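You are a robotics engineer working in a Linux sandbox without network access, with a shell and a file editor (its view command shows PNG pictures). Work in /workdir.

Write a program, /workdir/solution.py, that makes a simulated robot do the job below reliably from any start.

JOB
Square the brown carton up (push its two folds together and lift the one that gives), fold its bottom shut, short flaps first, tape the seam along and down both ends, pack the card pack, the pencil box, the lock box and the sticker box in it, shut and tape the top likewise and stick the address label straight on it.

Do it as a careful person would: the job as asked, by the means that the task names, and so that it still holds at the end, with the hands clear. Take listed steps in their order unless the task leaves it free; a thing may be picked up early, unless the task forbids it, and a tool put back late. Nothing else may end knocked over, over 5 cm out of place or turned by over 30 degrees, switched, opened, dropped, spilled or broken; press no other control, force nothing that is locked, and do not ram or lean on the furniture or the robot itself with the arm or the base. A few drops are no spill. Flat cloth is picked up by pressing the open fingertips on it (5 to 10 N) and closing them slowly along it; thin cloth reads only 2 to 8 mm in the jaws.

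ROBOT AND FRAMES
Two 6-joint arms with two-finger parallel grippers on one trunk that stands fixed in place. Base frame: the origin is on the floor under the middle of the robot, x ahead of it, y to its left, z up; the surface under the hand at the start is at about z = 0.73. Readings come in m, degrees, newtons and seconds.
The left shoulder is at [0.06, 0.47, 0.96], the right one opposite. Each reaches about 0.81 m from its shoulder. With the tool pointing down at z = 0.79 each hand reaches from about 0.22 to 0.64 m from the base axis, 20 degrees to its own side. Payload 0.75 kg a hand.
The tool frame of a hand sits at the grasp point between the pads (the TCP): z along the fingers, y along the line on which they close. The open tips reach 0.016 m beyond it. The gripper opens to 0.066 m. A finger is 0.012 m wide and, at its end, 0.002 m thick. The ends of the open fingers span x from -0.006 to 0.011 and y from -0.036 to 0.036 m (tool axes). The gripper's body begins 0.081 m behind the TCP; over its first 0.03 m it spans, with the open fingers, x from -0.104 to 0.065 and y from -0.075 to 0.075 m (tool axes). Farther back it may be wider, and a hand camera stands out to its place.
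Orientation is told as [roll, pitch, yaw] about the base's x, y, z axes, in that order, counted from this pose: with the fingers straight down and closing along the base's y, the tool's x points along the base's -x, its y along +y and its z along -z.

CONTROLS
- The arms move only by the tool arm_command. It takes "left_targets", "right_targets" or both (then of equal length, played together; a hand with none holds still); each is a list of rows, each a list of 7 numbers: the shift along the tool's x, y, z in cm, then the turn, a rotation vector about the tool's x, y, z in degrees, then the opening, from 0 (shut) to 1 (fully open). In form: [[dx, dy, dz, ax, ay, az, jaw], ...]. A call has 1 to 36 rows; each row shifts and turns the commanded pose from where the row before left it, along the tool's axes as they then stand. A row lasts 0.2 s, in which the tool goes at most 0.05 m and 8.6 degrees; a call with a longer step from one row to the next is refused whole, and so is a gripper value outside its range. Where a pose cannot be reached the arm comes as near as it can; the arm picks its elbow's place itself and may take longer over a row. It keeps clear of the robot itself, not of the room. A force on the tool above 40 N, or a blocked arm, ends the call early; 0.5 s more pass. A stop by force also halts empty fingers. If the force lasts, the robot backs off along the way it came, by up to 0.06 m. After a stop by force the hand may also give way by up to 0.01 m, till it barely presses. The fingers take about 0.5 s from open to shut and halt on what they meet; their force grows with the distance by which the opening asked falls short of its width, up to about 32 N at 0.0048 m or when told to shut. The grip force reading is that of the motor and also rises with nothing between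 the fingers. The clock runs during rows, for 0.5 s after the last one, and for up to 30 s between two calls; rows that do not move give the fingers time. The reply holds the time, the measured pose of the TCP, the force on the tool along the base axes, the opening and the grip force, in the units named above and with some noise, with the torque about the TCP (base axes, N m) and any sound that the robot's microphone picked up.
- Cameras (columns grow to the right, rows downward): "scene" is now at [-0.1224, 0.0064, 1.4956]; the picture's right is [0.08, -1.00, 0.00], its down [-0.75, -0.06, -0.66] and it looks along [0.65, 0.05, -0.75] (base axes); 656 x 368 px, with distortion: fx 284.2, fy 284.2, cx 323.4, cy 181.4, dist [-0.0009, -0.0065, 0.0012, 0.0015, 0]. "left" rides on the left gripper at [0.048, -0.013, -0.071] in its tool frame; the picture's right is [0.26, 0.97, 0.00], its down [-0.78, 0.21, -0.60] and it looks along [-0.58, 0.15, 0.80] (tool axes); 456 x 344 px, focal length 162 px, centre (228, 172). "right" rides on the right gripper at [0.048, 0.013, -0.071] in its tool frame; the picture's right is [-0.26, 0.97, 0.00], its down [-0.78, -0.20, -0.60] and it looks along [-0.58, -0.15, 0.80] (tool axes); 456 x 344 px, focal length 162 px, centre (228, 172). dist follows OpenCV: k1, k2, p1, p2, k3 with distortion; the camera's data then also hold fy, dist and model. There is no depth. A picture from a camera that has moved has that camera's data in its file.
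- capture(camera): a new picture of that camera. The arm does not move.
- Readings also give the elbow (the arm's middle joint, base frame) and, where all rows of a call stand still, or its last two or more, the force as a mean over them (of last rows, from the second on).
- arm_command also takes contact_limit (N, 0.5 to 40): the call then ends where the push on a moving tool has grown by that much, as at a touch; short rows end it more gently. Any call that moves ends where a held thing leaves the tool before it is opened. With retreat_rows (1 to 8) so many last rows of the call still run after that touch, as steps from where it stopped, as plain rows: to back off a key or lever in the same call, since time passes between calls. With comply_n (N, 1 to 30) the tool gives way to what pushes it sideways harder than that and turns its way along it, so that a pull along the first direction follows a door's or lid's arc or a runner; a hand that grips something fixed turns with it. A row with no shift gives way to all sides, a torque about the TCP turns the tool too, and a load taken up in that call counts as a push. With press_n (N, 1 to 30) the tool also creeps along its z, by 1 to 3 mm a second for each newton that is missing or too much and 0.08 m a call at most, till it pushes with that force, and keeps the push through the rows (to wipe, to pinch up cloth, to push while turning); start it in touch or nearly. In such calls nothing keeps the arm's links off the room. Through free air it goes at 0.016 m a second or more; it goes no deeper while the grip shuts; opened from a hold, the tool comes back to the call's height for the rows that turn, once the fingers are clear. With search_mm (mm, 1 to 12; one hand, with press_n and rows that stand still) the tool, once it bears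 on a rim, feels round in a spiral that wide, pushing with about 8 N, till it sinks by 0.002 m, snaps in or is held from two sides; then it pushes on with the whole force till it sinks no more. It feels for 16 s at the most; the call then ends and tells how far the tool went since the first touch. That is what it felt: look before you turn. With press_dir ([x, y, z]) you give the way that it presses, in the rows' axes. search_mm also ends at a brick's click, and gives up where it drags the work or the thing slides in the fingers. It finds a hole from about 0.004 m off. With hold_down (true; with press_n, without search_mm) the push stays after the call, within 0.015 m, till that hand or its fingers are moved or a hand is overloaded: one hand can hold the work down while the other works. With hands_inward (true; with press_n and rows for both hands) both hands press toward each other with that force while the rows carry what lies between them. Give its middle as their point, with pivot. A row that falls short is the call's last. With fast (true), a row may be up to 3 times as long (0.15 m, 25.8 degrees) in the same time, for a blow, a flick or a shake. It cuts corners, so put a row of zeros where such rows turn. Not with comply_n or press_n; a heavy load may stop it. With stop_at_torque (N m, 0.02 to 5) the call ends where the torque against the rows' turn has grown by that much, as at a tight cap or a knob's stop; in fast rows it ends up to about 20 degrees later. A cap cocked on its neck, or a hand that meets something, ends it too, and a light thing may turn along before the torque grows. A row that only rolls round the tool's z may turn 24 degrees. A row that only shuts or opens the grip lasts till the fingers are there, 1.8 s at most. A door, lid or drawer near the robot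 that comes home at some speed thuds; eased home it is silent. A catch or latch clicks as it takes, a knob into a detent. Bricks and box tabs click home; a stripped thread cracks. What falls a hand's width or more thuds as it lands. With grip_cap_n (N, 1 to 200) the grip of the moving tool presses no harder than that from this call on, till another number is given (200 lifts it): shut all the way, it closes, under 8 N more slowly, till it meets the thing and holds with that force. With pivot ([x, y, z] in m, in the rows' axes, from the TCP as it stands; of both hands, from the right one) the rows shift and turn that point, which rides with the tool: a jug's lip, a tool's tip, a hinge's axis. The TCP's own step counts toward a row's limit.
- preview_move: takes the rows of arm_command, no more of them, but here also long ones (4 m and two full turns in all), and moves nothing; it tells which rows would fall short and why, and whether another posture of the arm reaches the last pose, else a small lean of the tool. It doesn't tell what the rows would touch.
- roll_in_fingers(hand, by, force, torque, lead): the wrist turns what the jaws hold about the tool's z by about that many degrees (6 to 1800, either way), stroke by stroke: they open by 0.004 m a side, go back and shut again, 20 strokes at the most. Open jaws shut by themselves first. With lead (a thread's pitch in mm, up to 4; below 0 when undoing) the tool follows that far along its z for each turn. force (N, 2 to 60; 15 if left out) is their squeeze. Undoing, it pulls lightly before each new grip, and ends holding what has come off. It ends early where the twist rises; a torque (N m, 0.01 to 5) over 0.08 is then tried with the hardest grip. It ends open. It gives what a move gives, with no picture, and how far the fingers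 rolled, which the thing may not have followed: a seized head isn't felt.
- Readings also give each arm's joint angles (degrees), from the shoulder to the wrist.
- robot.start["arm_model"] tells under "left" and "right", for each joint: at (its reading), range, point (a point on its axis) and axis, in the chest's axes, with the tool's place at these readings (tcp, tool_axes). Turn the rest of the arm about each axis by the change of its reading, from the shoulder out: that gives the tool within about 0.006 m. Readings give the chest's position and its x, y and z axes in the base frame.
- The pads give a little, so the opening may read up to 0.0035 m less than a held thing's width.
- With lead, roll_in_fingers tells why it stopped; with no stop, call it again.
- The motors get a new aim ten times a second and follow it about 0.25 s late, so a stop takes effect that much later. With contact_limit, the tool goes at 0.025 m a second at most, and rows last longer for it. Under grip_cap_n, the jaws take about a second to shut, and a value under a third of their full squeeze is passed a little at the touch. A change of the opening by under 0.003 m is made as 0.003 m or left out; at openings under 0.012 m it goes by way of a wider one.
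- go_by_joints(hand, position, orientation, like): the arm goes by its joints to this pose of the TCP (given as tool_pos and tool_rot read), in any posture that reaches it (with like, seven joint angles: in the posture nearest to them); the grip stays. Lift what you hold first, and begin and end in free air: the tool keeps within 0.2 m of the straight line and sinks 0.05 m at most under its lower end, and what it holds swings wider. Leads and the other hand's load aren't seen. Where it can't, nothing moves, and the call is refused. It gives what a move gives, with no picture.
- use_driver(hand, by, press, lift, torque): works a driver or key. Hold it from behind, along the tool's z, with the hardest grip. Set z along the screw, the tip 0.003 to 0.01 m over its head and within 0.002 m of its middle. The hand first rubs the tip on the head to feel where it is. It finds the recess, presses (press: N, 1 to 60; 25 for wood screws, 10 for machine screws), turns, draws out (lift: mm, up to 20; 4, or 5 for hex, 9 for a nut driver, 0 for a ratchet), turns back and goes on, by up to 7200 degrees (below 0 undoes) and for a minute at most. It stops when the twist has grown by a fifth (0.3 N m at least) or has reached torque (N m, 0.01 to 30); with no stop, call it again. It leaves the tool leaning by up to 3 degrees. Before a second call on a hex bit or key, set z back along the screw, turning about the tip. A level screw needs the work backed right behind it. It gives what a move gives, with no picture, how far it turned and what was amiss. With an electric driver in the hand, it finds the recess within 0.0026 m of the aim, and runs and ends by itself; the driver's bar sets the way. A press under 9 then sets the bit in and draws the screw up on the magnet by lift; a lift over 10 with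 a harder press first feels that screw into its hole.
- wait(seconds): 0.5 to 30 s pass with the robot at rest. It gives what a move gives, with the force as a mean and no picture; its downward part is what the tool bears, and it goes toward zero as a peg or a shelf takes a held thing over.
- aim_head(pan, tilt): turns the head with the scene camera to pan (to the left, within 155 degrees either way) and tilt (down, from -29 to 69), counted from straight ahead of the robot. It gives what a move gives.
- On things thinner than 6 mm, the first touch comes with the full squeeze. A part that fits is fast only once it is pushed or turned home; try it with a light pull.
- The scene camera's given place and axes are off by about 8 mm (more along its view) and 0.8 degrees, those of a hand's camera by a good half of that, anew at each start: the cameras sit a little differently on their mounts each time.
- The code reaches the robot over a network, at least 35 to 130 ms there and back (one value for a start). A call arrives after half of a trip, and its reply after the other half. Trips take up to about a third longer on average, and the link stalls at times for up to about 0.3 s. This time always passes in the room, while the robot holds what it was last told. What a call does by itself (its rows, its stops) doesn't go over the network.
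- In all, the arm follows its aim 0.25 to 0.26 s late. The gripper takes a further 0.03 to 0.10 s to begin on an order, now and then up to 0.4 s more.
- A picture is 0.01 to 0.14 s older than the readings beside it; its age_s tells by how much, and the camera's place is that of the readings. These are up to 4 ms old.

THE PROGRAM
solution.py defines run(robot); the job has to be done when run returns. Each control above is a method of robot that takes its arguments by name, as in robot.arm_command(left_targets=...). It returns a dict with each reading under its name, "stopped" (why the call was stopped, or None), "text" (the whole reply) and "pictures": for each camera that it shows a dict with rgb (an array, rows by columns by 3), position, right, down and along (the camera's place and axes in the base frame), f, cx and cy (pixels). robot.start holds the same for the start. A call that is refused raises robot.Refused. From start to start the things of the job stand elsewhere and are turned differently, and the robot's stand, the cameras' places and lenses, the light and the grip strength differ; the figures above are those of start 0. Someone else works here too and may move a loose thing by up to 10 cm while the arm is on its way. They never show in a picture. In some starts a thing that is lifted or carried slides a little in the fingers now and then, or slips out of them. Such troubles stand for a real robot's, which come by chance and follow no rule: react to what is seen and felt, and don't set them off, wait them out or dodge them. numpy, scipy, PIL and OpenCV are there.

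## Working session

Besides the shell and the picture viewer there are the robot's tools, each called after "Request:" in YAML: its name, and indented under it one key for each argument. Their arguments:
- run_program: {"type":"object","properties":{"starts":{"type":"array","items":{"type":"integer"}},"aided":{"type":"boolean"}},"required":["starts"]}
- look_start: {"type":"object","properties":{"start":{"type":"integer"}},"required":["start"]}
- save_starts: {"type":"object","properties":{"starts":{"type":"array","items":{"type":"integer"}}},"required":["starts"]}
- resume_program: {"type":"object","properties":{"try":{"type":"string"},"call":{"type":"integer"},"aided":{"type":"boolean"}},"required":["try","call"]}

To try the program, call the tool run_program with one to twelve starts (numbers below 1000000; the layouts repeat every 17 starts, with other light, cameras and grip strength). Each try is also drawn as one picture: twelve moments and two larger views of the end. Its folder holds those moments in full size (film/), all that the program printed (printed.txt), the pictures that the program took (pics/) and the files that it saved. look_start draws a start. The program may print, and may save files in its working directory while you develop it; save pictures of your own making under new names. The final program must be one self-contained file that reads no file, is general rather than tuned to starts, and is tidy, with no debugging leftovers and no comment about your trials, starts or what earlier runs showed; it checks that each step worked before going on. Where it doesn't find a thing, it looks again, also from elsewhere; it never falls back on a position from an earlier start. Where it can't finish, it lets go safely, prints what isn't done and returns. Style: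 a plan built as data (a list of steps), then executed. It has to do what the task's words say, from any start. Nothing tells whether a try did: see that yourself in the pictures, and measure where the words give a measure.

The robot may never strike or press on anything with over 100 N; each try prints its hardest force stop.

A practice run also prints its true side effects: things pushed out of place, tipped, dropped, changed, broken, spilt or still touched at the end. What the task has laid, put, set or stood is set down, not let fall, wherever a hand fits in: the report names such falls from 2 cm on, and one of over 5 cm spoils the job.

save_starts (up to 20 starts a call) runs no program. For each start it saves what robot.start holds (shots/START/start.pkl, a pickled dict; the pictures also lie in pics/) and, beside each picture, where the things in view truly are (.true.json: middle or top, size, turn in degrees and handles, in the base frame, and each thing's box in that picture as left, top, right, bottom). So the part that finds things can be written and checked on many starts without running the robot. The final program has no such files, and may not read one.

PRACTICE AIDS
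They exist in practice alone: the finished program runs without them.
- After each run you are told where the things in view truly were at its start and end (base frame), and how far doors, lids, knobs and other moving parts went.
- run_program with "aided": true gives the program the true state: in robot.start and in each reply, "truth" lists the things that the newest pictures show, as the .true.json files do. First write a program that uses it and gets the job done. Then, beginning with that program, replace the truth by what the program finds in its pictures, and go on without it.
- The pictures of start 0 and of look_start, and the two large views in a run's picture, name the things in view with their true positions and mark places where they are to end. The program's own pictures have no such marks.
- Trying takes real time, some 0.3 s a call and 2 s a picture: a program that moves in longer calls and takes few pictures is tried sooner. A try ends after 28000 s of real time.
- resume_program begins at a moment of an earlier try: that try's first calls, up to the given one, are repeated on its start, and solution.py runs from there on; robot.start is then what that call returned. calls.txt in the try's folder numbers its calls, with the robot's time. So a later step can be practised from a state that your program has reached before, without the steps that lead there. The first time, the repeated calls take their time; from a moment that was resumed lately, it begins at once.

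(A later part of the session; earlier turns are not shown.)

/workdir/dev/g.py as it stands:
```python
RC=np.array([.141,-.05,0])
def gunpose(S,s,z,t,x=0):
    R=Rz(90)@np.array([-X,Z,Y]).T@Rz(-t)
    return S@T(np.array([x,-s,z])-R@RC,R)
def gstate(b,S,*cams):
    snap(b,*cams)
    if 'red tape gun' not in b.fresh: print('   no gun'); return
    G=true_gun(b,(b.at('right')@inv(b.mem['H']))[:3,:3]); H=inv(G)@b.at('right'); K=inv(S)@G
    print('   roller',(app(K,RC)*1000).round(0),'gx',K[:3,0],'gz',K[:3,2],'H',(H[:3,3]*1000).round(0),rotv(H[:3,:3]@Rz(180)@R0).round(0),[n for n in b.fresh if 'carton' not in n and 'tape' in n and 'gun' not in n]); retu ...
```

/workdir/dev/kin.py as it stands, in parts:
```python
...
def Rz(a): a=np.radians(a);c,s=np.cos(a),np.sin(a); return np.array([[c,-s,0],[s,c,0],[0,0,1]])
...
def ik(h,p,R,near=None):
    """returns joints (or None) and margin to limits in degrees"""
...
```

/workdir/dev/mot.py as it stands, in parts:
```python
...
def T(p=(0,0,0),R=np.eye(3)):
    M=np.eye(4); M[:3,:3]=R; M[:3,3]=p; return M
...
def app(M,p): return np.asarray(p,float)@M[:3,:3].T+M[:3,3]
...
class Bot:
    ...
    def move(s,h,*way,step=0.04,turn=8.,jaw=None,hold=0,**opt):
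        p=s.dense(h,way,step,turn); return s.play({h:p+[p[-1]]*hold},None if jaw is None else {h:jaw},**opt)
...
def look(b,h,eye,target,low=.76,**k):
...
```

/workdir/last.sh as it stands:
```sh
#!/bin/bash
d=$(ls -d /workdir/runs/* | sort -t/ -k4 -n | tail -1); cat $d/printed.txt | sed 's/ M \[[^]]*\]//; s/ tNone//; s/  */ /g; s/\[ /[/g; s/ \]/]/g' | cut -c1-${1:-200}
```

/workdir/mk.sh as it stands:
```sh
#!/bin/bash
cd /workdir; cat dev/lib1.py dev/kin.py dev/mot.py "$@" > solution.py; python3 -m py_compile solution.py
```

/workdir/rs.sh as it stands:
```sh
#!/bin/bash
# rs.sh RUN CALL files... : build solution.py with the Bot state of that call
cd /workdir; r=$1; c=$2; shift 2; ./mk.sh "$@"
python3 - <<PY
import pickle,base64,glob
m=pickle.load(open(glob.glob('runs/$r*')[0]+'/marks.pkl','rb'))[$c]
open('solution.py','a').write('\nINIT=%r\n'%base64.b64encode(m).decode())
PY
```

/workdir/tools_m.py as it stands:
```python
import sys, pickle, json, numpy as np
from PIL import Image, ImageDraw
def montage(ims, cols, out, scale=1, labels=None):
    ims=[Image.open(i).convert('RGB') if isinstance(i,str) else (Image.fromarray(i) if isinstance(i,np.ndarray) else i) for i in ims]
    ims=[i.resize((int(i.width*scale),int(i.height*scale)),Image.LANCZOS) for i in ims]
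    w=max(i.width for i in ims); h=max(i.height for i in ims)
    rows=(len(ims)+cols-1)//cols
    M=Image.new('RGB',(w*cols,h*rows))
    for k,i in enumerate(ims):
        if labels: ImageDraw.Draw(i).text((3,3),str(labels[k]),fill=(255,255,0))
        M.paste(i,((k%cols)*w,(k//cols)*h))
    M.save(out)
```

```bash
cd /workdir && for n in 13 21 22 23 25 26 27 28 29; do echo "#### e$n"; cat dev/e$n.py; done; cat show.py; ls runs | tail -8; ls runs/045*/ runs/045*/pics runs/045*/film
```

```text
#### e13
def body(b):
    C=flat_frame(b)
    b.call('aim_head',pan=-8,tilt=52)
    RL=lambda t:Rz(-90)@Ry(-t)@R0; RR=lambda t:Rz(90)@Ry(-t)@R0
    cor=(-.006,0,.016)
    L=lambda y,z,t: C@tip([0,y,z],RL(t),cor); R=lambda y,z,t: C@tip([0,y,z],RR(t),cor)
    D=lambda y,z: C@tip([0,y,z],Rz(45)@R0)
    b.swing('right',D(-.09,.05),tag='over'); b.move('right',D(-.09,.003),step=.008,tag='press'); b.move('right',D(-.045,.003),step=.008,tag='drag')
    b.move('right',D(-.045,.06),tag='up'); b.pic('scene'); C=flat_frame(b)
    tl,tr=13,22
    b.play({'left':b.jpath('left',L(.12,.05,tl)),'right':b.jpath('right',R(-.275,.05,tr))},{'left':.7,'right':.7},tag='over')
    b.move2([L(.118,.04,tl),L(.118,.022,tl)],[R(-.27,.04,tr),R(-.27,.027,tr)],step=.012,tag='down')
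    touch(b,'left',[0,0,-.035]); touch(b,'right',[0,0,-.035])
    zl=app(inv(C)@b.at('left'),cor)[2]; zr=app(inv(C)@b.at('right'),cor)[2]
    b.move2([L(.095,zl,tl)],[R(-.257,zr+.001,tr)],step=.005,tag='in')
    b.move('right',R(-.247,zr+.013,tr),R(-.239,zr+.041,tr),step=.005,tag='lift')
    for k in range(8):
        snap(b); th=b.fresh['brown carton left wall']['now']
        if th>8: break
        b.move('right',sh(b.cmd['right'],[-.001,.006,0.001]),step=.003)
    else: return
    def both(th,psi,tl,tr,push,up):
        u=np.array([np.cos(np.radians(psi)),np.sin(np.radians(psi))]); a=np.radians(th-psi); w=np.array([-np.cos(a),np.sin(a)])
        H=np.array([-.105,.004]); pl=H+.21*u; pr=H+.15*w; d=unit(pl-pr)*push/2
        return L(*(pl-d+[0,zl+up-.004]),tl),R(*(pr+d+[0,zr+up-.012]),tr)
    def go(a,c,n,tag):
        P=[both(*(np.array(a)+(np.array(c)-a)*(i+1)/n)) for i in range(n)]
        b.move2([p[0] for p in P],[p[1] for p in P],step=.008,turn=4,tag=tag); snap(b); return c
    s=(35,0,20,20,.015,0); go(s,s,1,'35')
    s=go(s,(80,0,45,10,.01,0),4,'80'); snap(b,'left','right')
    s=go(s,(105,12,55,0,.01,.006),4,'105'); snap(b,'left','right')
    s=go(s,(135,25,70,0,.01,.008),4,'135'); snap(b,'left','right')
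    s=go(s,(110,8,60,0,.01,.006),4,'110')
    s=go(s,(90,0,50,0,.0,.002),3,'90')
    s=go(s,(70,0,50,0,-.02,.002),2,'off')
    b.call('wait',seconds=5); snap(b)
    s=go(s,(50,0,50,0,-.03,.002),2,'off')
    b.call('wait',seconds=20); snap(b)
#### e21
def body(b):
    b.move2([sh(b.cmd['left'],[0,.02,.02]),sh(b.cmd['left'],[0,.15,.2])],[sh(b.cmd['right'],[0,-.02,.01]),sh(b.cmd['right'],[0,-.04,.04])])
    b.move('right',sh(b.cmd['right'],[0,0,.1]))
    b.pic('scene'); C=tube(b); th=np.radians(wall(b)); a=30
    G=lambda a:Ry(a)@Rz(25)@aim(X,-Z)
    P=C@T([-.122+.012,-.15*np.cos(th)-.005,.004+.15*np.sin(th)+.010],G(a)); back=sh(P,[-.028,0,0])
    b.swing('right',sh(back,[0,0,.06]),jaw=1,tag='over'); b.move('right',back,P,step=.012,tag='in'); snap(b,'right','scene')
    b.play({'right':[sh(P,[0,0,z]) for z in(.004,.008,.014,.02,.026)]},{'right':0},tag='pinch'); snap(b,'right','scene')
    y=P[1,3]; x=P[0,3]
    b.move('right',T([x+.01,y,.97],G(38)),T([x+.02,y,1.01],G(58)),T([x+.03,y+.02,1.05],G(80)),step=.015,turn=5,tag='lift'); snap(b)
    b.move('right',T([.385,-.03,1.03],G(110)),turn=5,step=.015,tag='turn'); snap(b)
    arc=lambda t,a:T(np.array([.312,-.03,.735])+Ry(t-90)@[.155,0,.232],G(a))
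    b.move('right',arc(74,110),step=.008,tag='down'); snap(b)
    b.move('right',arc(82,100),arc(90,92),step=.008,turn=3,tag='arc'); snap(b)
    b.grip('right',.6); snap(b); b.move('right',sh(b.cmd['right'],[0,-.02,.065]),step=.015,tag='off'); snap(b)
    print([(n,t.get('centre'),t.get('now')) for n,t in b.fresh.items() if 'carton' in n])
#### e22
def body(b):
    b.move2([sh(b.cmd['left'],[0,.02,.02]),sh(b.cmd['left'],[0,.15,.2])],[sh(b.cmd['right'],[0,-.02,.01]),sh(b.cmd['right'],[0,-.04,.04])])
    b.move('right',sh(b.cmd['right'],[0,0,.1]))
    b.pic('scene'); C=tube(b); th=np.radians(wall(b)); a=30
    G=lambda a:Ry(a)@Rz(25)@aim(X,-Z)
    P=C@T([-.122+.012,-.15*np.cos(th)-.005,.004+.15*np.sin(th)+.010],G(a)); back=sh(P,[-.028,0,0])
    b.swing('right',sh(back,[0,0,.06]),jaw=1,tag='over'); b.move('right',back,P,step=.012,tag='in')
    b.play({'right':[sh(P,[0,0,z]) for z in(.004,.008,.014,.02,.026)]},{'right':0},tag='pinch')
    y=P[1,3]; x=P[0,3]
    b.move('right',T([x+.01,y,.97],G(38)),T([x+.02,y,1.01],G(58)),T([x+.04,y,1.05],G(80)),T([.44,-.07,1.02],G(92)),T([.485,-.07,.99],G(94)),step=.015,turn=5,tag='lift'); snap(b)
    b.move('right',T([.485,-.07,.962],G(94)),step=.005,tag='down'); snap(b)
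    w=np.array(b.fresh['brown carton back wall']['centre']); S=T([w[0]-.077,w[1],.73],Rz(b.fresh['brown carton']['yaw']+90)); print('S',S[:3,3],w)
    RL=Rz(-90)@Ry(-42)@R0; Hn=np.array([.015,.105,.164])
    def F(al,r=.048,off=0): return S@tip(Hn+Rx(al)@[0,.004+off,r],RL)
    b.swing('left',sh(F(0,off=.05),[0,0,.02]),jaw=0,tag='over'); b.move('left',F(0,off=.04),F(0),step=.008,tag='in'); snap(b)
    al=0
    for to in(20,45,90,110,130):
        b.move('left',*[F(x) for x in np.arange(al+5,to+1,5)],step=.008,tag=f'to{to}'); snap(b)
        b.move('left',F(to,off=.05),step=.012,tag='off'); snap(b)
        al=max(0,to-45); b.move('left',F(al,off=.01),step=.012)
    b.move('left',F(0,off=.05)); b.call('wait',seconds=20); snap(b,'left','scene')
#### e23
def body(b):
    b.grip('right',.6); b.move('right',sh(b.cmd['right'],[0,-.03,.065]),sh(b.cmd['right'],[-.06,-.15,.09]),step=.02,tag='off'); snap(b)
    S=stand(b); print('S',S[:3,3],rotv(S[:3,:3]))
    def F(h,al,tau,g=None,r=.054,off=0):
        s=-SIDE[h]; rho=np.radians(al+tau)
        if g is None: g=(.004*np.cos(rho)+(.076-r)*np.sin(rho))*np.clip((100-al-tau)/25,0,1)
        R=Rx(-s*tau)@R0
        return S@tip(np.array([0,s*.105,.164])+Rx(s*al)@[0,s*(.004+off),r],R,(0,s*g/2,.016))
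    both=lambda f,**k:b.move2(f('left'),f('right'),**k)
    b.play({h:b.jpath(h,sh(F(h,0,25,0),[0,0,.055])) for h in SIDE},{h:1 for h in SIDE},tag='over')
    both(lambda h:[F(h,0,18)],step=.012,tag='down'); snap(b,'left','right','scene')
    b.play({h:[b.cmd[h]]*6 for h in SIDE},{h:0 for h in SIDE},grip_cap_n=8,tag='pinch'); snap(b)
    S=T([.39,-.01,.733]); both(lambda h:[F(h,0,6)],step=.008,tag='carry'); snap(b); S=T([.39,-.01,.73])
    tau=lambda al:np.interp(al,[0,45,90,130],[6,24,42,34])
    al=0
    for to in(15,30,45,65,90,110,130):
        both(lambda h:[F(h,x,tau(x)) for x in np.arange(al+5,to+1,5)],step=.008,tag=f'to{to}'); snap(b); al=to
    both(lambda h:[b.cmd[h]@T([0,0,-.05]),b.cmd[h]@T([0,0,-.13])],step=.015,tag='off'); snap(b)
    b.call('wait',seconds=20); snap(b)
#### e25
def body(b):
    S=stand(b); hz=.164
    RR=lambda t:Rz(90)@Ry(-t)@R0@Rz(180); RL=lambda t:Rz(-90)@Ry(-t)@R0
    H2=lambda z:S@tip([.015,-.068,hz+z],RR(48))
    H1=lambda x,y,z,t=33,o=0:S@tip([x,y,hz+z],Rx(-o)@Ry(-t)@R0)
    b.move('left',sh(b.cmd['left'],[0,.03,.05]),grip_cap_n=200); b.move('right',sh(b.cmd['right'],[0,-.03,.03]),grip_cap_n=200)
    b.swing('right',H2(.06)); b.move('right',H2(-.016),step=.008,tag='hold'); snap(b)
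    b.swing('left',H1(.048,.018,.10,33,8),jaw=1); snap(b,'left','scene')
    b.move('left',H1(.048,.018,.05),H1(.048,.016,-.02),step=.008,tag='down'); snap(b,'left','scene')
    b.move('left',H1(.048,0,-.048),step=.005,tag='mid'); snap(b,'left','scene')
    b.move('right',H2(.03),step=.012,tag='off'); snap(b,'left','scene')
    def P(h,be,back=0):
        s=SIDE[h]; R=RR(75) if s>0 else RL(75)
        return S@T([s*.075,0,hz+.004],Ry(-s*be))@T([s*.002,-s*(.097+back),.047],R)
    b.move('right',sh(P('right',0,.05),[-.02,0,0]),P('right',0,.045),jaw=.7,step=.02); b.move('right',P('right',0),step=.012,tag='in'); snap(b,'right','scene')
    b.grip('right',0,tag='pinch'); snap(b)
    b.move('right',*[P('right',x) for x in range(5,41,5)],tag='roll'); snap(b,'left','scene')
    b.grip('left',.3); snap(b)
    b.move('left',H1(.03,0,.01,22,5),H1(.012,.005,.07,10,22),H1(.01,.03,.12,10,35),step=.012,turn=5,tag='out'); snap(b)
    b.move('right',*[P('right',x) for x in range(45,71,5)],tag='roll'); snap(b)
    b.move('left',sh(b.cmd['left'],[-.04,.13,0])); b.swing('left',P('left',0,.05),jaw=.7); b.move('left',P('left',0),step=.012,tag='in'); snap(b,'left','scene')
    b.grip('left',0,tag='pinch'); snap(b)
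    b.move('left',*[P('left',x) for x in range(5,41,5)],tag='roll'); snap(b)
    b.move('left',*[P('left',x) for x in range(45,71,5)],tag='roll'); snap(b)
    b.move2([P('left',x) for x in(75,80,85)],[P('right',x) for x in(75,80,85)],tag='roll'); snap(b)
    b.move2([P('left',x) for x in(70,55,40)],[P('right',x) for x in(70,55,40)],turn=5,tag='back'); snap(b)
    b.play({h:[b.cmd[h]]*3 for h in SIDE},{h:.3 for h in SIDE}); b.move2([P('left',40,.07)],[P('right',40,.07)],step=.015,tag='off'); snap(b)
#### e26
def body(b):
    S=stand(b); hz=.168
    b.move2([sh(b.cmd['left'],[0,.1,.1])],[sh(b.cmd['right'],[0,-.03,.1])],grip_cap_n=200)
    G=T([-.077,0,.232],Ry(90)@Rz(15)@aim(X,-Z))
    b.swing('right',sh(S@G,[0,-.01,.05]),jaw=1); b.move('right',S@G,step=.012); b.grip('right',0); snap(b)
    E=lambda a:T([.38,-.05,.733],Rz(a))
    b.move('right',sh(S@G,[0,0,.003]),E(35)@G,E(65)@G,sh(E(65)@G,[0,0,-.003]),step=.012,turn=5,tag='turn'); b.grip('right',.6); b.move('right',b.cmd['right']@T([0,0,-.06]),step=.015); 
    b.move('right',sh(b.cmd['right'],[-.05,-.12,0])); snap(b)
    S=stand(b); print('S',S[:3,3],rotv(S[:3,:3]))
    def F(h,al,p,r=.052,off=0,y=0):
        s=-SIDE[h]; R=Ry(90-p)@R0 if s>0 else Ry(p-90)@R0@Rz(180)
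        return S@tip(np.array([s*.075,y,hz])+Ry(-s*al)@[s*(.004+off),0,r],R,(-.006*np.clip(al/60,0,1),0,.016))
    b.play({'left':b.jpath('left',F('left',36,35,off=.04,y=.03)),'right':b.jpath('right',F('right',0,35,off=.04))},{'left':.8,'right':.8}); snap(b,'left','scene')
    b.move2([F('left',36,35,y=.03)],[F('right',0,35)],step=.012,tag='in'); snap(b)
    for f0,f1 in((0,.33),(.33,.66),(.66,1)):
        fs=np.linspace(f0,f1,7)[1:]
        b.move2([F('left',36+f*60,35-10*f,y=.03) for f in fs],[F('right',f*96,35) for f in fs],step=.012,tag='fold'); snap(b)
    snap(b,'left','right')
    L=lambda x,z,p=18:S@tip([x,.03,hz+z],Ry(90-p)@R0,(-.006,0,.016))
    b.move('right',sh(b.cmd['right'],S[:3,:3]@[-.015,0,0]),step=.005)
    b.move('left',L(.02,.008),L(-.02,.008),L(-.02,-.006),step=.005,tag='over'); snap(b,'left','scene')
    b.move('right',sh(b.cmd['right'],[0,-.01,.05]),step=.012); snap(b,'left','scene')
    b.move('right',sh(b.cmd['right'],[0,-.2,.05])); b.call('aim_head',pan=-25,tilt=50); snap(b)
    g=b.truth['red tape gun']; G=T(g['centre'],Rz(g['yaw']))
    H=T([-0.052,-0.017,-0.002],Ry(-20)@R0@Rz(180))
    b.swing('right',sh(G@H,[0,0,.1]),jaw=1,tag='over'); b.move('right',G@H,step=.012,tag='down'); b.grip('right',0,tag='grip'); snap(b,'right','scene')
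    b.move('right',sh(G@H,[.02,0,.1]),sh(G@H,[.03,0,.2]),step=.012,tag='lift'); snap(b,'right','scene')
    H=T([-0.052,-0.017,-0.002],Ry(-50)@R0@Rz(180))
    G=true_gun(b,(b.at('right')@inv(H))[:3,:3]); H=inv(G)@b.at('right'); print('H',H[:3,3],rotv(H[:3,:3]@Rz(180)@R0))
#### e27
def body(b):
    S=stand(b); hz=.168
    def P(be,back=0):
        return S@T([-.075,0,hz],Ry(be))@T([-.002,.093+back,.05],Rz(-90)@Ry(-72)@R0@Rz(180))
    b.swing('left',sh(P(0,.07),[-.02,.08,.06]),jaw=.7); b.move('left',P(0,.07),step=.02); b.move('left',P(0),step=.012,tag='in'); snap(b,'left','scene')
    b.grip('left',0,tag='pinch'); snap(b)
    if b.gap('left')<.001: return
    b.move('left',*[P(x) for x in range(5,41,5)],tag='roll'); snap(b)
    b.move('left',*[P(x) for x in range(45,81,5)],tag='roll'); snap(b,'left','scene')
    b.move('left',*[P(x) for x in range(70,39,-10)],turn=5,tag='back'); b.grip('left',.4); b.move('left',P(40,.06),step=.015); 
    b.move('left',sh(b.cmd['left'],[0,.1,.08])); snap(b)
    S=stand(b); print('S',S[:3,3],rotv(S[:3,:3]))
    def F(h,al,p,r=.056,off=0,y=.03,f=0):
        s=-SIDE[h]; R=Ry(90-p)@R0 if s>0 else Ry(p-90)@R0@Rz(180)
        return loaded(b,h,S@tip(np.array([s*.075,y,hz])+Ry(-s*al)@[s*(.004+off),0,r],R,(-.006*np.clip(al/60,0,1),0,.016)),S[:3,:3]@Ry(-s*al)@[s*f,0,0])
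    b.play({h:b.jpath(h,sh(F(h,38,40,off=.04),[0,0,.03])) for h in SIDE},{'left':.7,'right':.7}); snap(b,'left','scene')
    b.move2([F('left',38,40)],[F('right',38,45)],step=.012,tag='in'); snap(b)
    for a0,a1 in((38,60),(60,75),(75,90)):
        fs=np.linspace(a0,a1,5)[1:]
        b.move2([F('left',a,np.interp(a,[38,90],[40,28]),f=(a-30)/6) for a in fs],[F('right',a,50,r=np.interp(a,[60,90],[.056,.045]),f=(a-30)/6) for a in fs],step=.012,tag='fold'); snap(b)
    snap(b,'left','right')
    L=lambda x,z,F=0,p=28:loaded(b,'left',S@tip([x,.03,hz+z],Ry(90-p)@R0,(-.006,0,.016)),[0,0,F])
    b.move('left',L(.015,.012,8),L(-.018,.012,8),L(-.018,.004,16),step=.005,tag='over'); snap(b,'left','scene')
    b.move('right',sh(b.cmd['right'],[0,-.02,.07]),step=.012); snap(b,'left','scene')
    b.move('left',L(-.018,.004,22),step=.005,tag='more'); snap(b,'left','scene')
    b.move('right',sh(b.cmd['right'],[0,-.15,.05])); b.call('aim_head',pan=-25,tilt=50); snap(b)
    g=b.truth['red tape gun']; G=T(g['centre'],Rz(g['yaw']))
    H=T([-0.056,-0.017,-0.002],Ry(-20)@R0@Rz(180))
    b.swing('right',sh(G@H,[0,0,.1]),jaw=1,tag='over'); b.move('right',G@H,step=.012,tag='down'); b.grip('right',0,tag='grip')
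    b.move('right',sh(G@H,[.02,0,.1]),sh(G@H,[.03,0,.2]),step=.012,tag='lift'); snap(b)
    H=T([-0.052,-0.017,-0.002],Ry(-30)@R0@Rz(180))
    G=true_gun(b,(b.at('right')@inv(H))[:3,:3]); H=inv(G)@b.at('right'); print('H',H[:3,3],rotv(H[:3,:3]@Rz(180)@R0)); b.mem['H']=H; b.mem['S']=S; b.call('aim_head',pan=-8,tilt=50); snap(b)
#### e28
def body(b):
    S=stand(b) if 0 else T([.386,-.045,.73],Rz(67)); top=.170
    g=lambda s,z,t,x=0:gunpose(S,s,z,t,x)@b.mem['H']
    b.swing('right',g(.12,.24,70,-.16),tag='turn'); b.move('right',g(.15,.22,82),step=.02); b.mem['H']=gstate(b,S)
    b.move('right',g(.145,top-.04,82),step=.012); b.mem['H']=gstate(b,S)
    b.move('right',g(.125,top-.04,82),step=.005); gstate(b,S)
    b.move('right',g(.11,top-.04,82),step=.004); gstate(b,S)
    b.move('right',g(.11,top-.01,82),step=.004); gstate(b,S)
    b.move('right',g(.108,top+.006,80),g(.095,top+.008,70),step=.004); gstate(b,S)
    b.move('right',g(.06,top+.004,60),step=.005); gstate(b,S,'left','scene')
    b.move('right',g(.03,top+.004,55),step=.005); gstate(b,S,'left','scene')
    print(list(b.fresh))
#### e29
def body(b):
    S=T([.387,-.043,.73],Rz(67)); top=.170
    g=lambda s,z,t,x=0:gunpose(S,s,z,t,x)@b.mem['H']
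    b.move('left',sh(b.cmd['left'],[0,.01,.04]),sh(b.cmd['left'],[.04,.12,.07]),step=.01); gstate(b,S)
    look(b,'left',app(S,[.19,-.15,.25]),app(S,[0,-.07,.15])); gstate(b,S,'left')
    b.move('right',g(0,top,55),step=.005); gstate(b,S,'left')
    b.move('right',g(-.03,top,55),step=.005); gstate(b,S,'left')
    b.move('right',g(-.03,top+.05,55),step=.005); gstate(b,S,'left','scene')
    print(list(b.fresh))
"""python3 show.py RUN(-1=last) 'regex' cols scale [crop x0,y0,x1,y1 for scene] -> v/a.png"""
import sys,glob,re
from tools_m import *
runs=sorted(glob.glob('/workdir/runs/*'),key=lambda s:int(s.split('/')[-1].split('_')[0]))
a=sys.argv[1]; d=runs[int(a)] if a.startswith('-') else [r for r in runs if r.split('/')[-1].startswith(a.zfill(3)+'_')][0]
f=[x for x in sorted(glob.glob(d+'/pics/*.png'),key=lambda s:int(s.split('/')[-1].split('_')[0])) if re.search(sys.argv[2],x.split('/')[-1])]
import os
if os.environ.get('S'): f=eval('f['+os.environ['S']+']')
crop=eval(sys.argv[5]) if len(sys.argv)>5 else None
ims=[]
for x in f:
    im=Image.open(x)
    if 'scene' not in x: im=im.rotate(180)
    if crop and ('scene' in x or not any('scene' in y for y in f)): im=im.crop(crop)
    if 'scene' in x and crop and any('scene' not in y for y in f): im=im.resize((456,int(456*im.height/im.width)),Image.LANCZOS)
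    ims.append(im)
montage(ims,int(sys.argv[3]),'/workdir/v/'+os.environ.get('O','a')+'.png',float(sys.argv[4]),[x.split('/')[-1][:-4] for x in f]); print(d,len(f))
039_start12
040_start12
041_start12
042_start12
043_start12
044_start12
045_start12
046_start12
runs/045_start12/:
calls.txt
film
film.png
log.pkl
marks.pkl
pics
printed.txt
solution.py

runs/045_start12/film:
00_343s.png
01_343s.png
02_364s.png
03_364s.png
04_364s.png
05_371s.png
06_371s.png
07_376s.png
08_376s.png
09_376s.png
10_376s.png
11_376s.png

runs/045_start12/pics:
291_scene.json
291_scene.png
293_scene.json
293_scene.png
```

```bash
cd /workdir && cat > /tmp/t1.py <<'E'
exec(open('dev/lib1.py').read()+open('dev/kin.py').read()+open('dev/mot.py').read())
S=T([.387,-.043,.73],Rz(67))
class B:
    def q(s,h): return np.array([40,20,60,0,90,30.])
    def swing(s,h,M,**k): print(M[:3,3],ik(h,M[:3,3],M[:3,:3]))
for e in([.19,-.15,.25],[.2,-.1,.25],[.2,-.05,.25],[.22,-.12,.18],[.2,0,.25],[.18,-.14,.2],[.2,-.16,.15]):
    try: print(e,app(S,e),end=' '); look(B(),'left',app(S,e),app(S,[0,-.07,.15]))
    except Exception as x: print('no')
E
python3 /tmp/t1.py
```

```text
[0.19, -0.15, 0.25] [0.599 0.073 0.98 ] no
[0.2, -0.1, 0.25] [0.557 0.102 0.98 ] [0.505 0.063 0.923] (array([ 24.085,  56.151,  51.928,  73.423,  83.403, 100.083]), np.float64(13.848888269268315))
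[0.2, -0.05, 0.25] [0.511 0.122 0.98 ] [0.464 0.069 0.929] (array([ 26.77 ,  36.481,  87.366,  83.191,  62.408, 102.459]), np.float64(33.5189022797596))
[0.22, -0.12, 0.18] [0.583 0.113 0.91 ] [0.52  0.055 0.894] (array([ 23.486,  62.078,  57.582,  93.66 ,  80.983, 118.729]), np.float64(7.921778564731966))
[0.2, 0, 0.25] [0.465 0.141 0.98 ] [0.493 0.063 0.954] (array([ 26.112,  44.053,  62.859,  65.26 ,  73.994, -34.976]), np.float64(25.94711815416168))
[0.18, -0.14, 0.2] [0.586 0.068 0.93 ] [0.515 0.021 0.914] (array([ 27.586,  63.899,  37.403,  72.225,  80.133, 164.814]), np.float64(6.101313259352779))
[0.2, -0.16, 0.15] [0.612 0.079 0.88 ] no
```

```bash
cd /workdir && cat > dev/e29.py <<'E'
def body(b):
    S=T([.387,-.043,.73],Rz(67)); top=.170
    g=lambda s,z,t,x=0:gunpose(S,s,z,t,x)@b.mem['H']
    look(b,'left',app(S,[.2,-.1,.25]),app(S,[0,-.07,.15])); gstate(b,S,'left','scene')
    b.move('right',g(0,top,55),step=.005); gstate(b,S,'left','scene')
    b.move('right',g(-.03,top,55),step=.005); gstate(b,S,'left','scene')
    b.move('right',g(-.03,top+.05,55),step=.005); gstate(b,S,'left','scene')
    print(list(b.fresh))
E
./rs.sh 045 248 dev/g.py dev/e29.py; tail -5 runs/045_start12/calls.txt
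```

```text
244 371.1 s arm_command
245 371.2 s capture
246 371.4 s capture
247 375.6 s arm_command
248 375.7 s capture
```

Request:
resume_program:
  try: "045_start12"
  call: 248
  aided: true

```text
start 12: the program ran to its end; ended at 385 s after 12 calls; force stops 0; side effects: parcel gun is still touched; picture: runs/047_start12/film.png
truly, at the start (base frame, m): card pack middle [0.282, 0.125, 0.742], turned -87.0 degrees; brown carton inside top [0.347, -0.075, 0.808], turned -90.0 degrees; pencil box middle [0.469, 0.301, 0.739], turned 163.0 degrees; lock box middle [0.365, 0.3, 0.746], turned 152.0 degrees; sticker box middle [0.468, 0.176, 0.744], turned 128.0 degrees; address label middle [0.53, 0.16, 0.806], turned -90.0 degrees; brown carton left bottom flap middle [0.307, -0.045, 0.738], turned to 0.0 degrees (shut 90.0, open 0.0); brown carton front bottom flap middle [0.303, -0.075, 0.732], turned to 0.0 degrees (shut 90.0, open 0.0); brown carton left wall middle [0.387, -0.045, 0.738], turned to 2.0 degrees (shut 90.0, open 0.0); brown carton back bottom flap middle [0.303, -0.225, 0.741], turned to 0.0 degrees (shut 90.0, open 0.0); brown carton back wall middle [0.387, -0.225, 0.741], turned to 178.0 degrees (shut 90.0, open 0.0); brown carton left top flap middle [0.467, -0.045, 0.738], turned to 0.0 degrees (shut 90.0, open 0.0); brown carton front top flap middle [0.471, -0.075, 0.732], turned to 0.0 degrees (shut 90.0, open 0.0); label feeder middle [0.583, 0.16, 0.767], turned -90.0 degrees; brown carton back top flap middle [0.471, -0.225, 0.741], turned to 0.0 degrees (shut 90.0, open 0.0)
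truly, at the end (base frame, m): brown carton middle [0.357, -0.112, 0.851], turned -23.0 degrees; card pack middle [0.281, 0.13, 0.742], turned -85.0 degrees; brown carton inside top [0.387, -0.041, 0.891], turned -23.0 degrees; pencil box middle [0.469, 0.301, 0.739], turned 163.0 degrees; lock box middle [0.365, 0.3, 0.746], turned 152.0 degrees; sticker box middle [0.471, 0.181, 0.744], turned 128.0 degrees; address label middle [0.53, 0.16, 0.806], turned -90.0 degrees; red tape gun middle [0.33, -0.022, 1.08], turned -24.0 degrees; brown carton back bottom flap middle [0.403, -0.005, 0.905], turned to 77.9 degrees (shut 90.0, open 0.0); brown carton back wall middle [0.417, 0.03, 0.851], turned to 89.9 degrees (shut 90.0, open 0.0); brown carton right bottom flap middle [0.45, -0.068, 0.894], turned to 89.0 degrees (shut 90.0, open 0.0); brown carton right wall middle [0.486, -0.083, 0.851], turned to 90.1 degrees (shut 90.0, open 0.0); brown carton front bottom flap middle [0.372, -0.078, 0.905], turned to 78.2 degrees (shut 90.0, open 0.0); brown carton back top flap middle [0.417, 0.029, 0.768], turned to 0.6 degrees (shut 90.0, open 0.0); brown carton left bottom flap middle [0.324, -0.014, 0.894], turned to 88.9 degrees (shut 90.0, open 0.0); label feeder middle [0.583, 0.16, 0.767], turned -90.0 degrees
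truly, parts that move: brown carton left bottom flap turns from 90 (shut) to 0 (open) degrees: 0 at the start, 0 to 90 on the way, 88.9 at the end; brown carton front bottom flap turns from 90 (shut) to 0 (open) degrees: 0 at the start, 0 to 90.3 on the way, 78.2 at the end; brown carton left wall turns from 90 (shut) to 0 (open) degrees: 2 at the start, 2 to 90.1 on the way, 90.1 at the end; brown carton back bottom flap turns from 90 (shut) to 0 (open) degrees: 0 at the start, 0 to 89.9 on the way, 77.9 at the end; brown carton back wall turns from 90 (shut) to 0 (open) degrees: 178 at the start, 89.9 to 178 on the way, 89.9 at the end; brown carton left top flap turns from 90 (shut) to 0 (open) degrees: 0 at the start, -1.2 to 0 on the way, -1.2 at the end; brown carton front top flap turns from 90 (shut) to 0 (open) degrees: 0 at the start, 0 to 2.2 on the way, 1.7 at the end; brown carton back top flap turns from 90 (shut) to 0 (open) degrees: 0 at the start, 0 to 0.6 on the way, 0.6 at the end
rr -1,-1,-23 F 1,1,-8 gap 21.8 q 75,3,96,-49,39,17
   TRUE  BBF=78 BW=90 FBF=78 LBF=89 RBF=89 RW=90 carton[0.357, -0.112, 0.851] y-23.0 t90 gun[0.33, -0.022, 1.08] y-24.0 t90 inside[0.387, -0.041, 0.891] y-23.0 t
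   roller [ -4.  14. 208.] gx [-0.011 -0.612 -0.791] gz [-1.     0.018 -0.   ] H [-54. -23.  -0.] [ -2. -39.  -2.] []
['brown carton', 'card pack', 'brown carton inside', 'pencil box', 'lock box', 'sticker box', 'address label', 'red tape gun', 'brown carton back bottom flap', 'brown carton back wall', 'brown carton right bottom flap', 'brown carton right wall', 'brown carton front bottom flap', 'brown carton back top flap', 'brown carton left bottom flap', 'label feeder']
real 23
```

```bash
cd /workdir && ./last.sh; python3 show.py -1 'scene|left' 4 1 '[190,30,470,250]'
```

```text
#249 377s l at 508,46,933 err -1,-3,2 F -9,4,2 gap 65.9 q 25,54,59,85,78,92
 TRUE BBF=90 BW=90 FBF=90 LBF=90 RBF=90 RW=90 carton[0.357, -0.112, 0.851] y-23.0 t90 gun[0.388, -0.046, 1.052] y-22.0 t91 inside[0.387, -0.041, 0.891] y-23.0 t
 roller [-0. -56. 182.] gx [0.011 -0.649 -0.76] gz [-1. 0.003 -0.017] H [-54. -22. -0.] [-2. -39. -4.] []
#252 380s r at 313,-13,1080 err 2,-1,-1 F 2,2,-0 gap 21.8 q 70,2,103,-56,29,24
 TRUE BBF=89 BW=90 FBF=90 LBF=90 RBF=90 RW=90 carton[0.357, -0.112, 0.851] y-23.0 t90 gun[0.361, -0.033, 1.053] y-21.0 t92 inside[0.387, -0.041, 0.891] y-23.0 t
 roller [4. -23. 182.] gx [0.023 -0.635 -0.772] gz [-0.999 0.007 -0.035] H [-54. -23. -0.] [-2. -39. -3.] []
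#255 382s r at 284,-3,1079 err 1,-3,-3 F -0,-3,-2 gap 21.8 q 75,3,102,-59,33,29
 TRUE BBF=89 BW=90 FBF=89 LBF=90 RBF=90 RW=90 carton[0.357, -0.112, 0.851] y-23.0 t90 gun[0.332, -0.023, 1.053] y-21.0 t92 inside[0.387, -0.041, 0.891] y-23.0 t
 roller [1. 6. 183.] gx [0.023 -0.641 -0.767] gz [-0.999 0.006 -0.035] H [-53. -23. -0.] [-2. -39. -3.] []
 ! heard: snap
#258 385s r at 283,-1,1108 err -1,-1,-23 F 1,1,-8 gap 21.8 q 75,3,96,-49,39,17
 TRUE BBF=78 BW=90 FBF=78 LBF=89 RBF=89 RW=90 carton[0.357, -0.112, 0.851] y-23.0 t90 gun[0.33, -0.022, 1.08] y-24.0 t90 inside[0.387, -0.041, 0.891] y-23.0 t
 roller [-4. 14. 208.] gx [-0.011 -0.612 -0.791] gz [-1. 0.018 -0.] H [-54. -23. -0.] [-2. -39. -2.] []
['brown carton', 'card pack', 'brown carton inside', 'pencil box', 'lock box', 'sticker box', 'address label', 'red tape gun', 'brown carton back bottom flap', 'brown carton back wall', 'brown carton 
real 23 
/workdir/runs/047_start12 9
```

View /workdir/v/a.png

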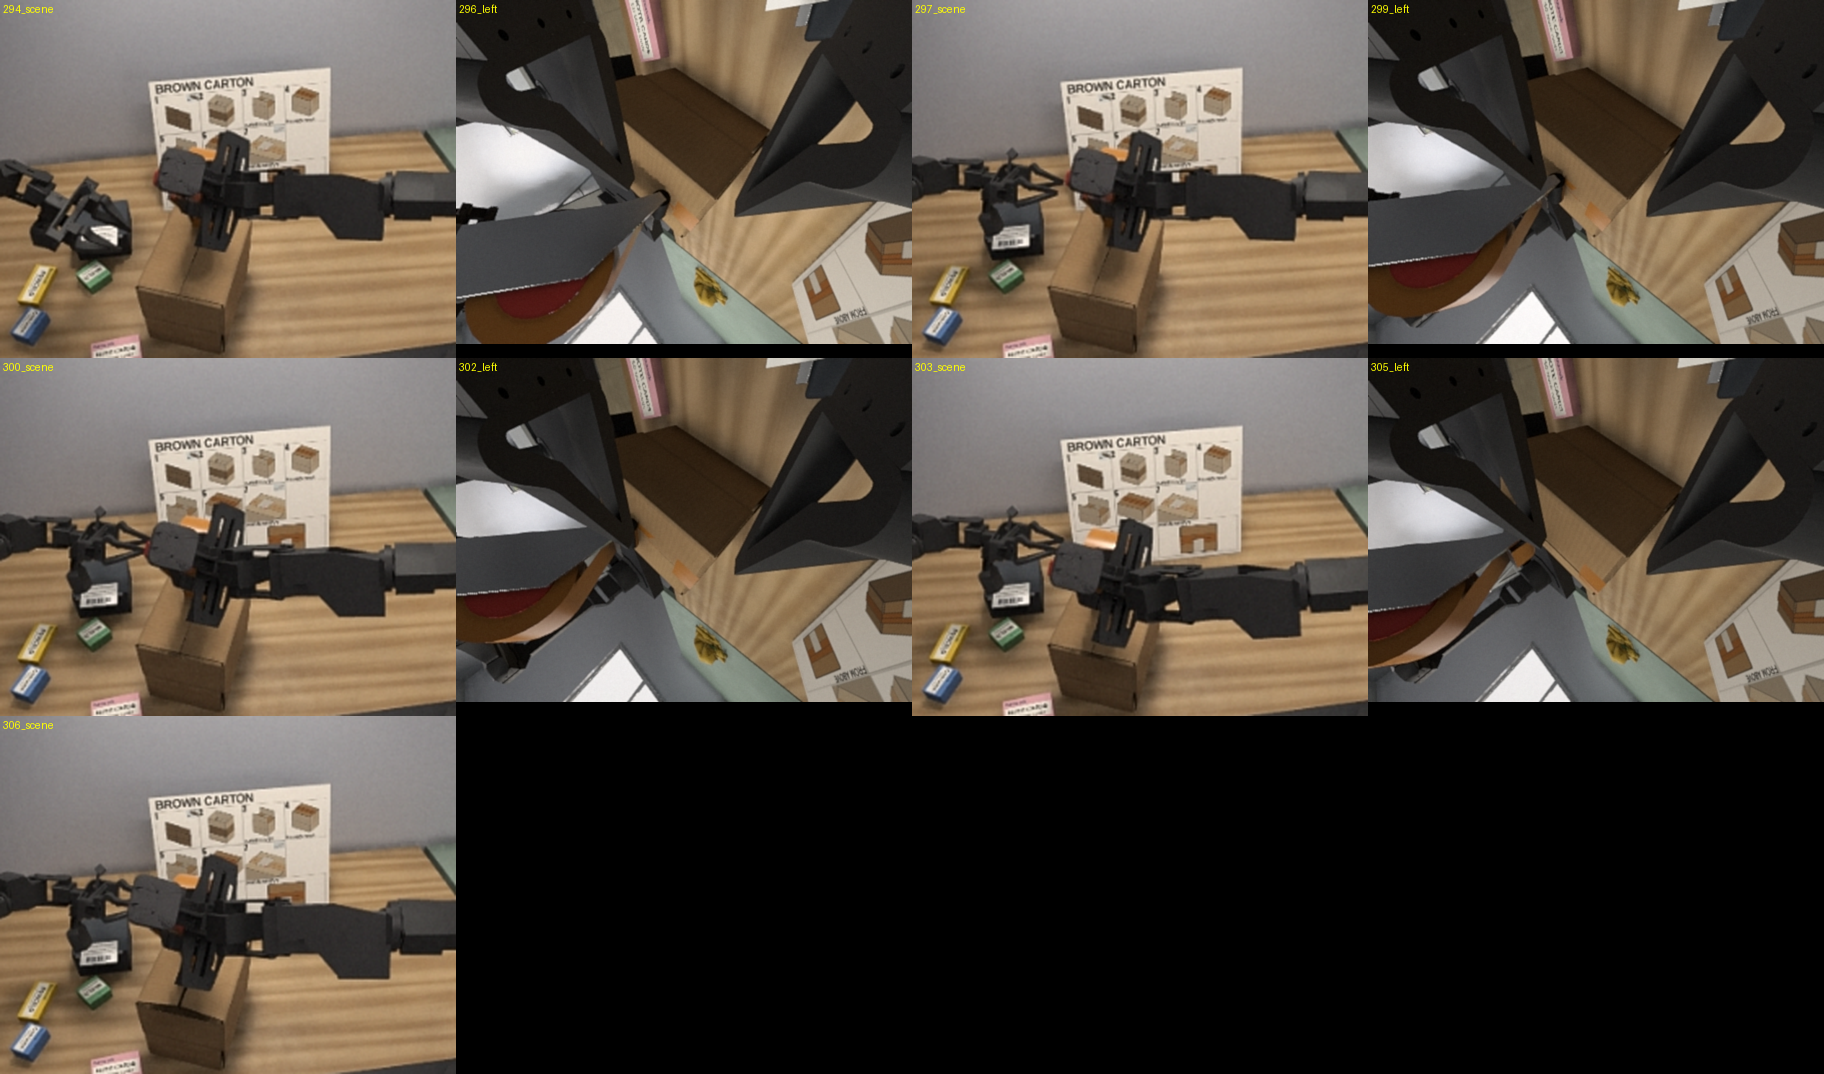

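```bash
cd /workdir && python3 show.py -1 'left' 2 5 '[130,130,300,280]'; grep -n "heard\|^#" runs/044_start12/printed.txt | cut -c1-160; grep roller runs/044_start12/printed.txt | cut -c1-130
```

```text
/workdir/runs/047_start12 4
1:#228 350s turn r at 399,-229,1135 err -2,-2,-19 F 1,1,-7 gap 21.8 q 24,-17,110,36,43,-69
2:#229 352s  r at 525,-110,1126 err -2,-4,-10 F -8,-5,-8 gap 21.8 q 29,18,69,34,50,-53
5:#231 355s  r at 527,-108,1058 err 1,-3,-1 F 1,-1,0 gap 21.8 q 30,19,80,40,40,-63
8:#233 356s  r at 512,-99,1039 err 3,-1,-20 F 8,5,-4 gap 21.8 q 32,18,84,40,38,-62
11:#235 358s  r at 505,-100,1041 err 9,-8,-18 F 11,4,-4 gap 21.8 q 33,16,86,38,35,-61
14:#237 360s  r at 503,-101,1062 err 7,-9,-27 F 2,-0,-9 gap 21.8 q 33,16,83,34,40,-56
17:#239 364s  r at 458,-82,1088 err 14,-11,-17 F 10,3,-3 gap 21.8 q 42,8,90,13,30,-42
20:   ! heard: rip, rip, rip
21:#241 368s  r at 383,-44,1089 err 2,-0,-3 F 4,4,1 gap 22.2 q 56,3,99,-27,23,-7
24:#244 371s  r at 342,-26,1079 err 4,-1,-7 F 4,5,-1 gap 21.8 q 65,3,102,-51,26,17
   roller [  -5. -143.  198.] gx [ 0.    -0.124 -0.992] gz [-1.    -0.001  0.   ] H [-55. -15.   1.] [ -0. -37.   0.] []
   roller [  -2. -141.  129.] gx [ 0.001 -0.121 -0.993] gz [-1.    -0.001 -0.001] H [-55. -13.   1.] [  0. -38.   0.] []
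   roller [  -4. -123.  111.] gx [-0.018 -0.115 -0.993] gz [-1.    -0.011  0.02 ] H [-54. -13.   1.] [  1. -38.   0.] []
   roller [ -11. -121.  113.] gx [-0.03  -0.137 -0.99 ] gz [-0.999 -0.015  0.033] H [-54. -13.   0.] [  2. -37.  -0.] []
   roller [ -14. -122.  133.] gx [-0.037 -0.144 -0.989] gz [-0.999  0.004  0.037] H [-55. -14.  -0.] [  0. -38.  -1.] []
   roller [ -12. -121.  164.] gx [-0.028 -0.378 -0.925] gz [-0.999 -0.012  0.035] H [-54. -14.  -0.] [  1. -38.  -2.] []
   roller [  2. -84. 181.] gx [ 0.021 -0.586 -0.81 ] gz [-1.    -0.012 -0.017] H [-54. -17.  -2.] [ -1. -39.  -5.] []
   roller [  2. -56. 182.] gx [ 0.011 -0.649 -0.76 ] gz [-1.     0.003 -0.017] H [-53. -21.  -1.] [ -2. -39.  -4.] []
```

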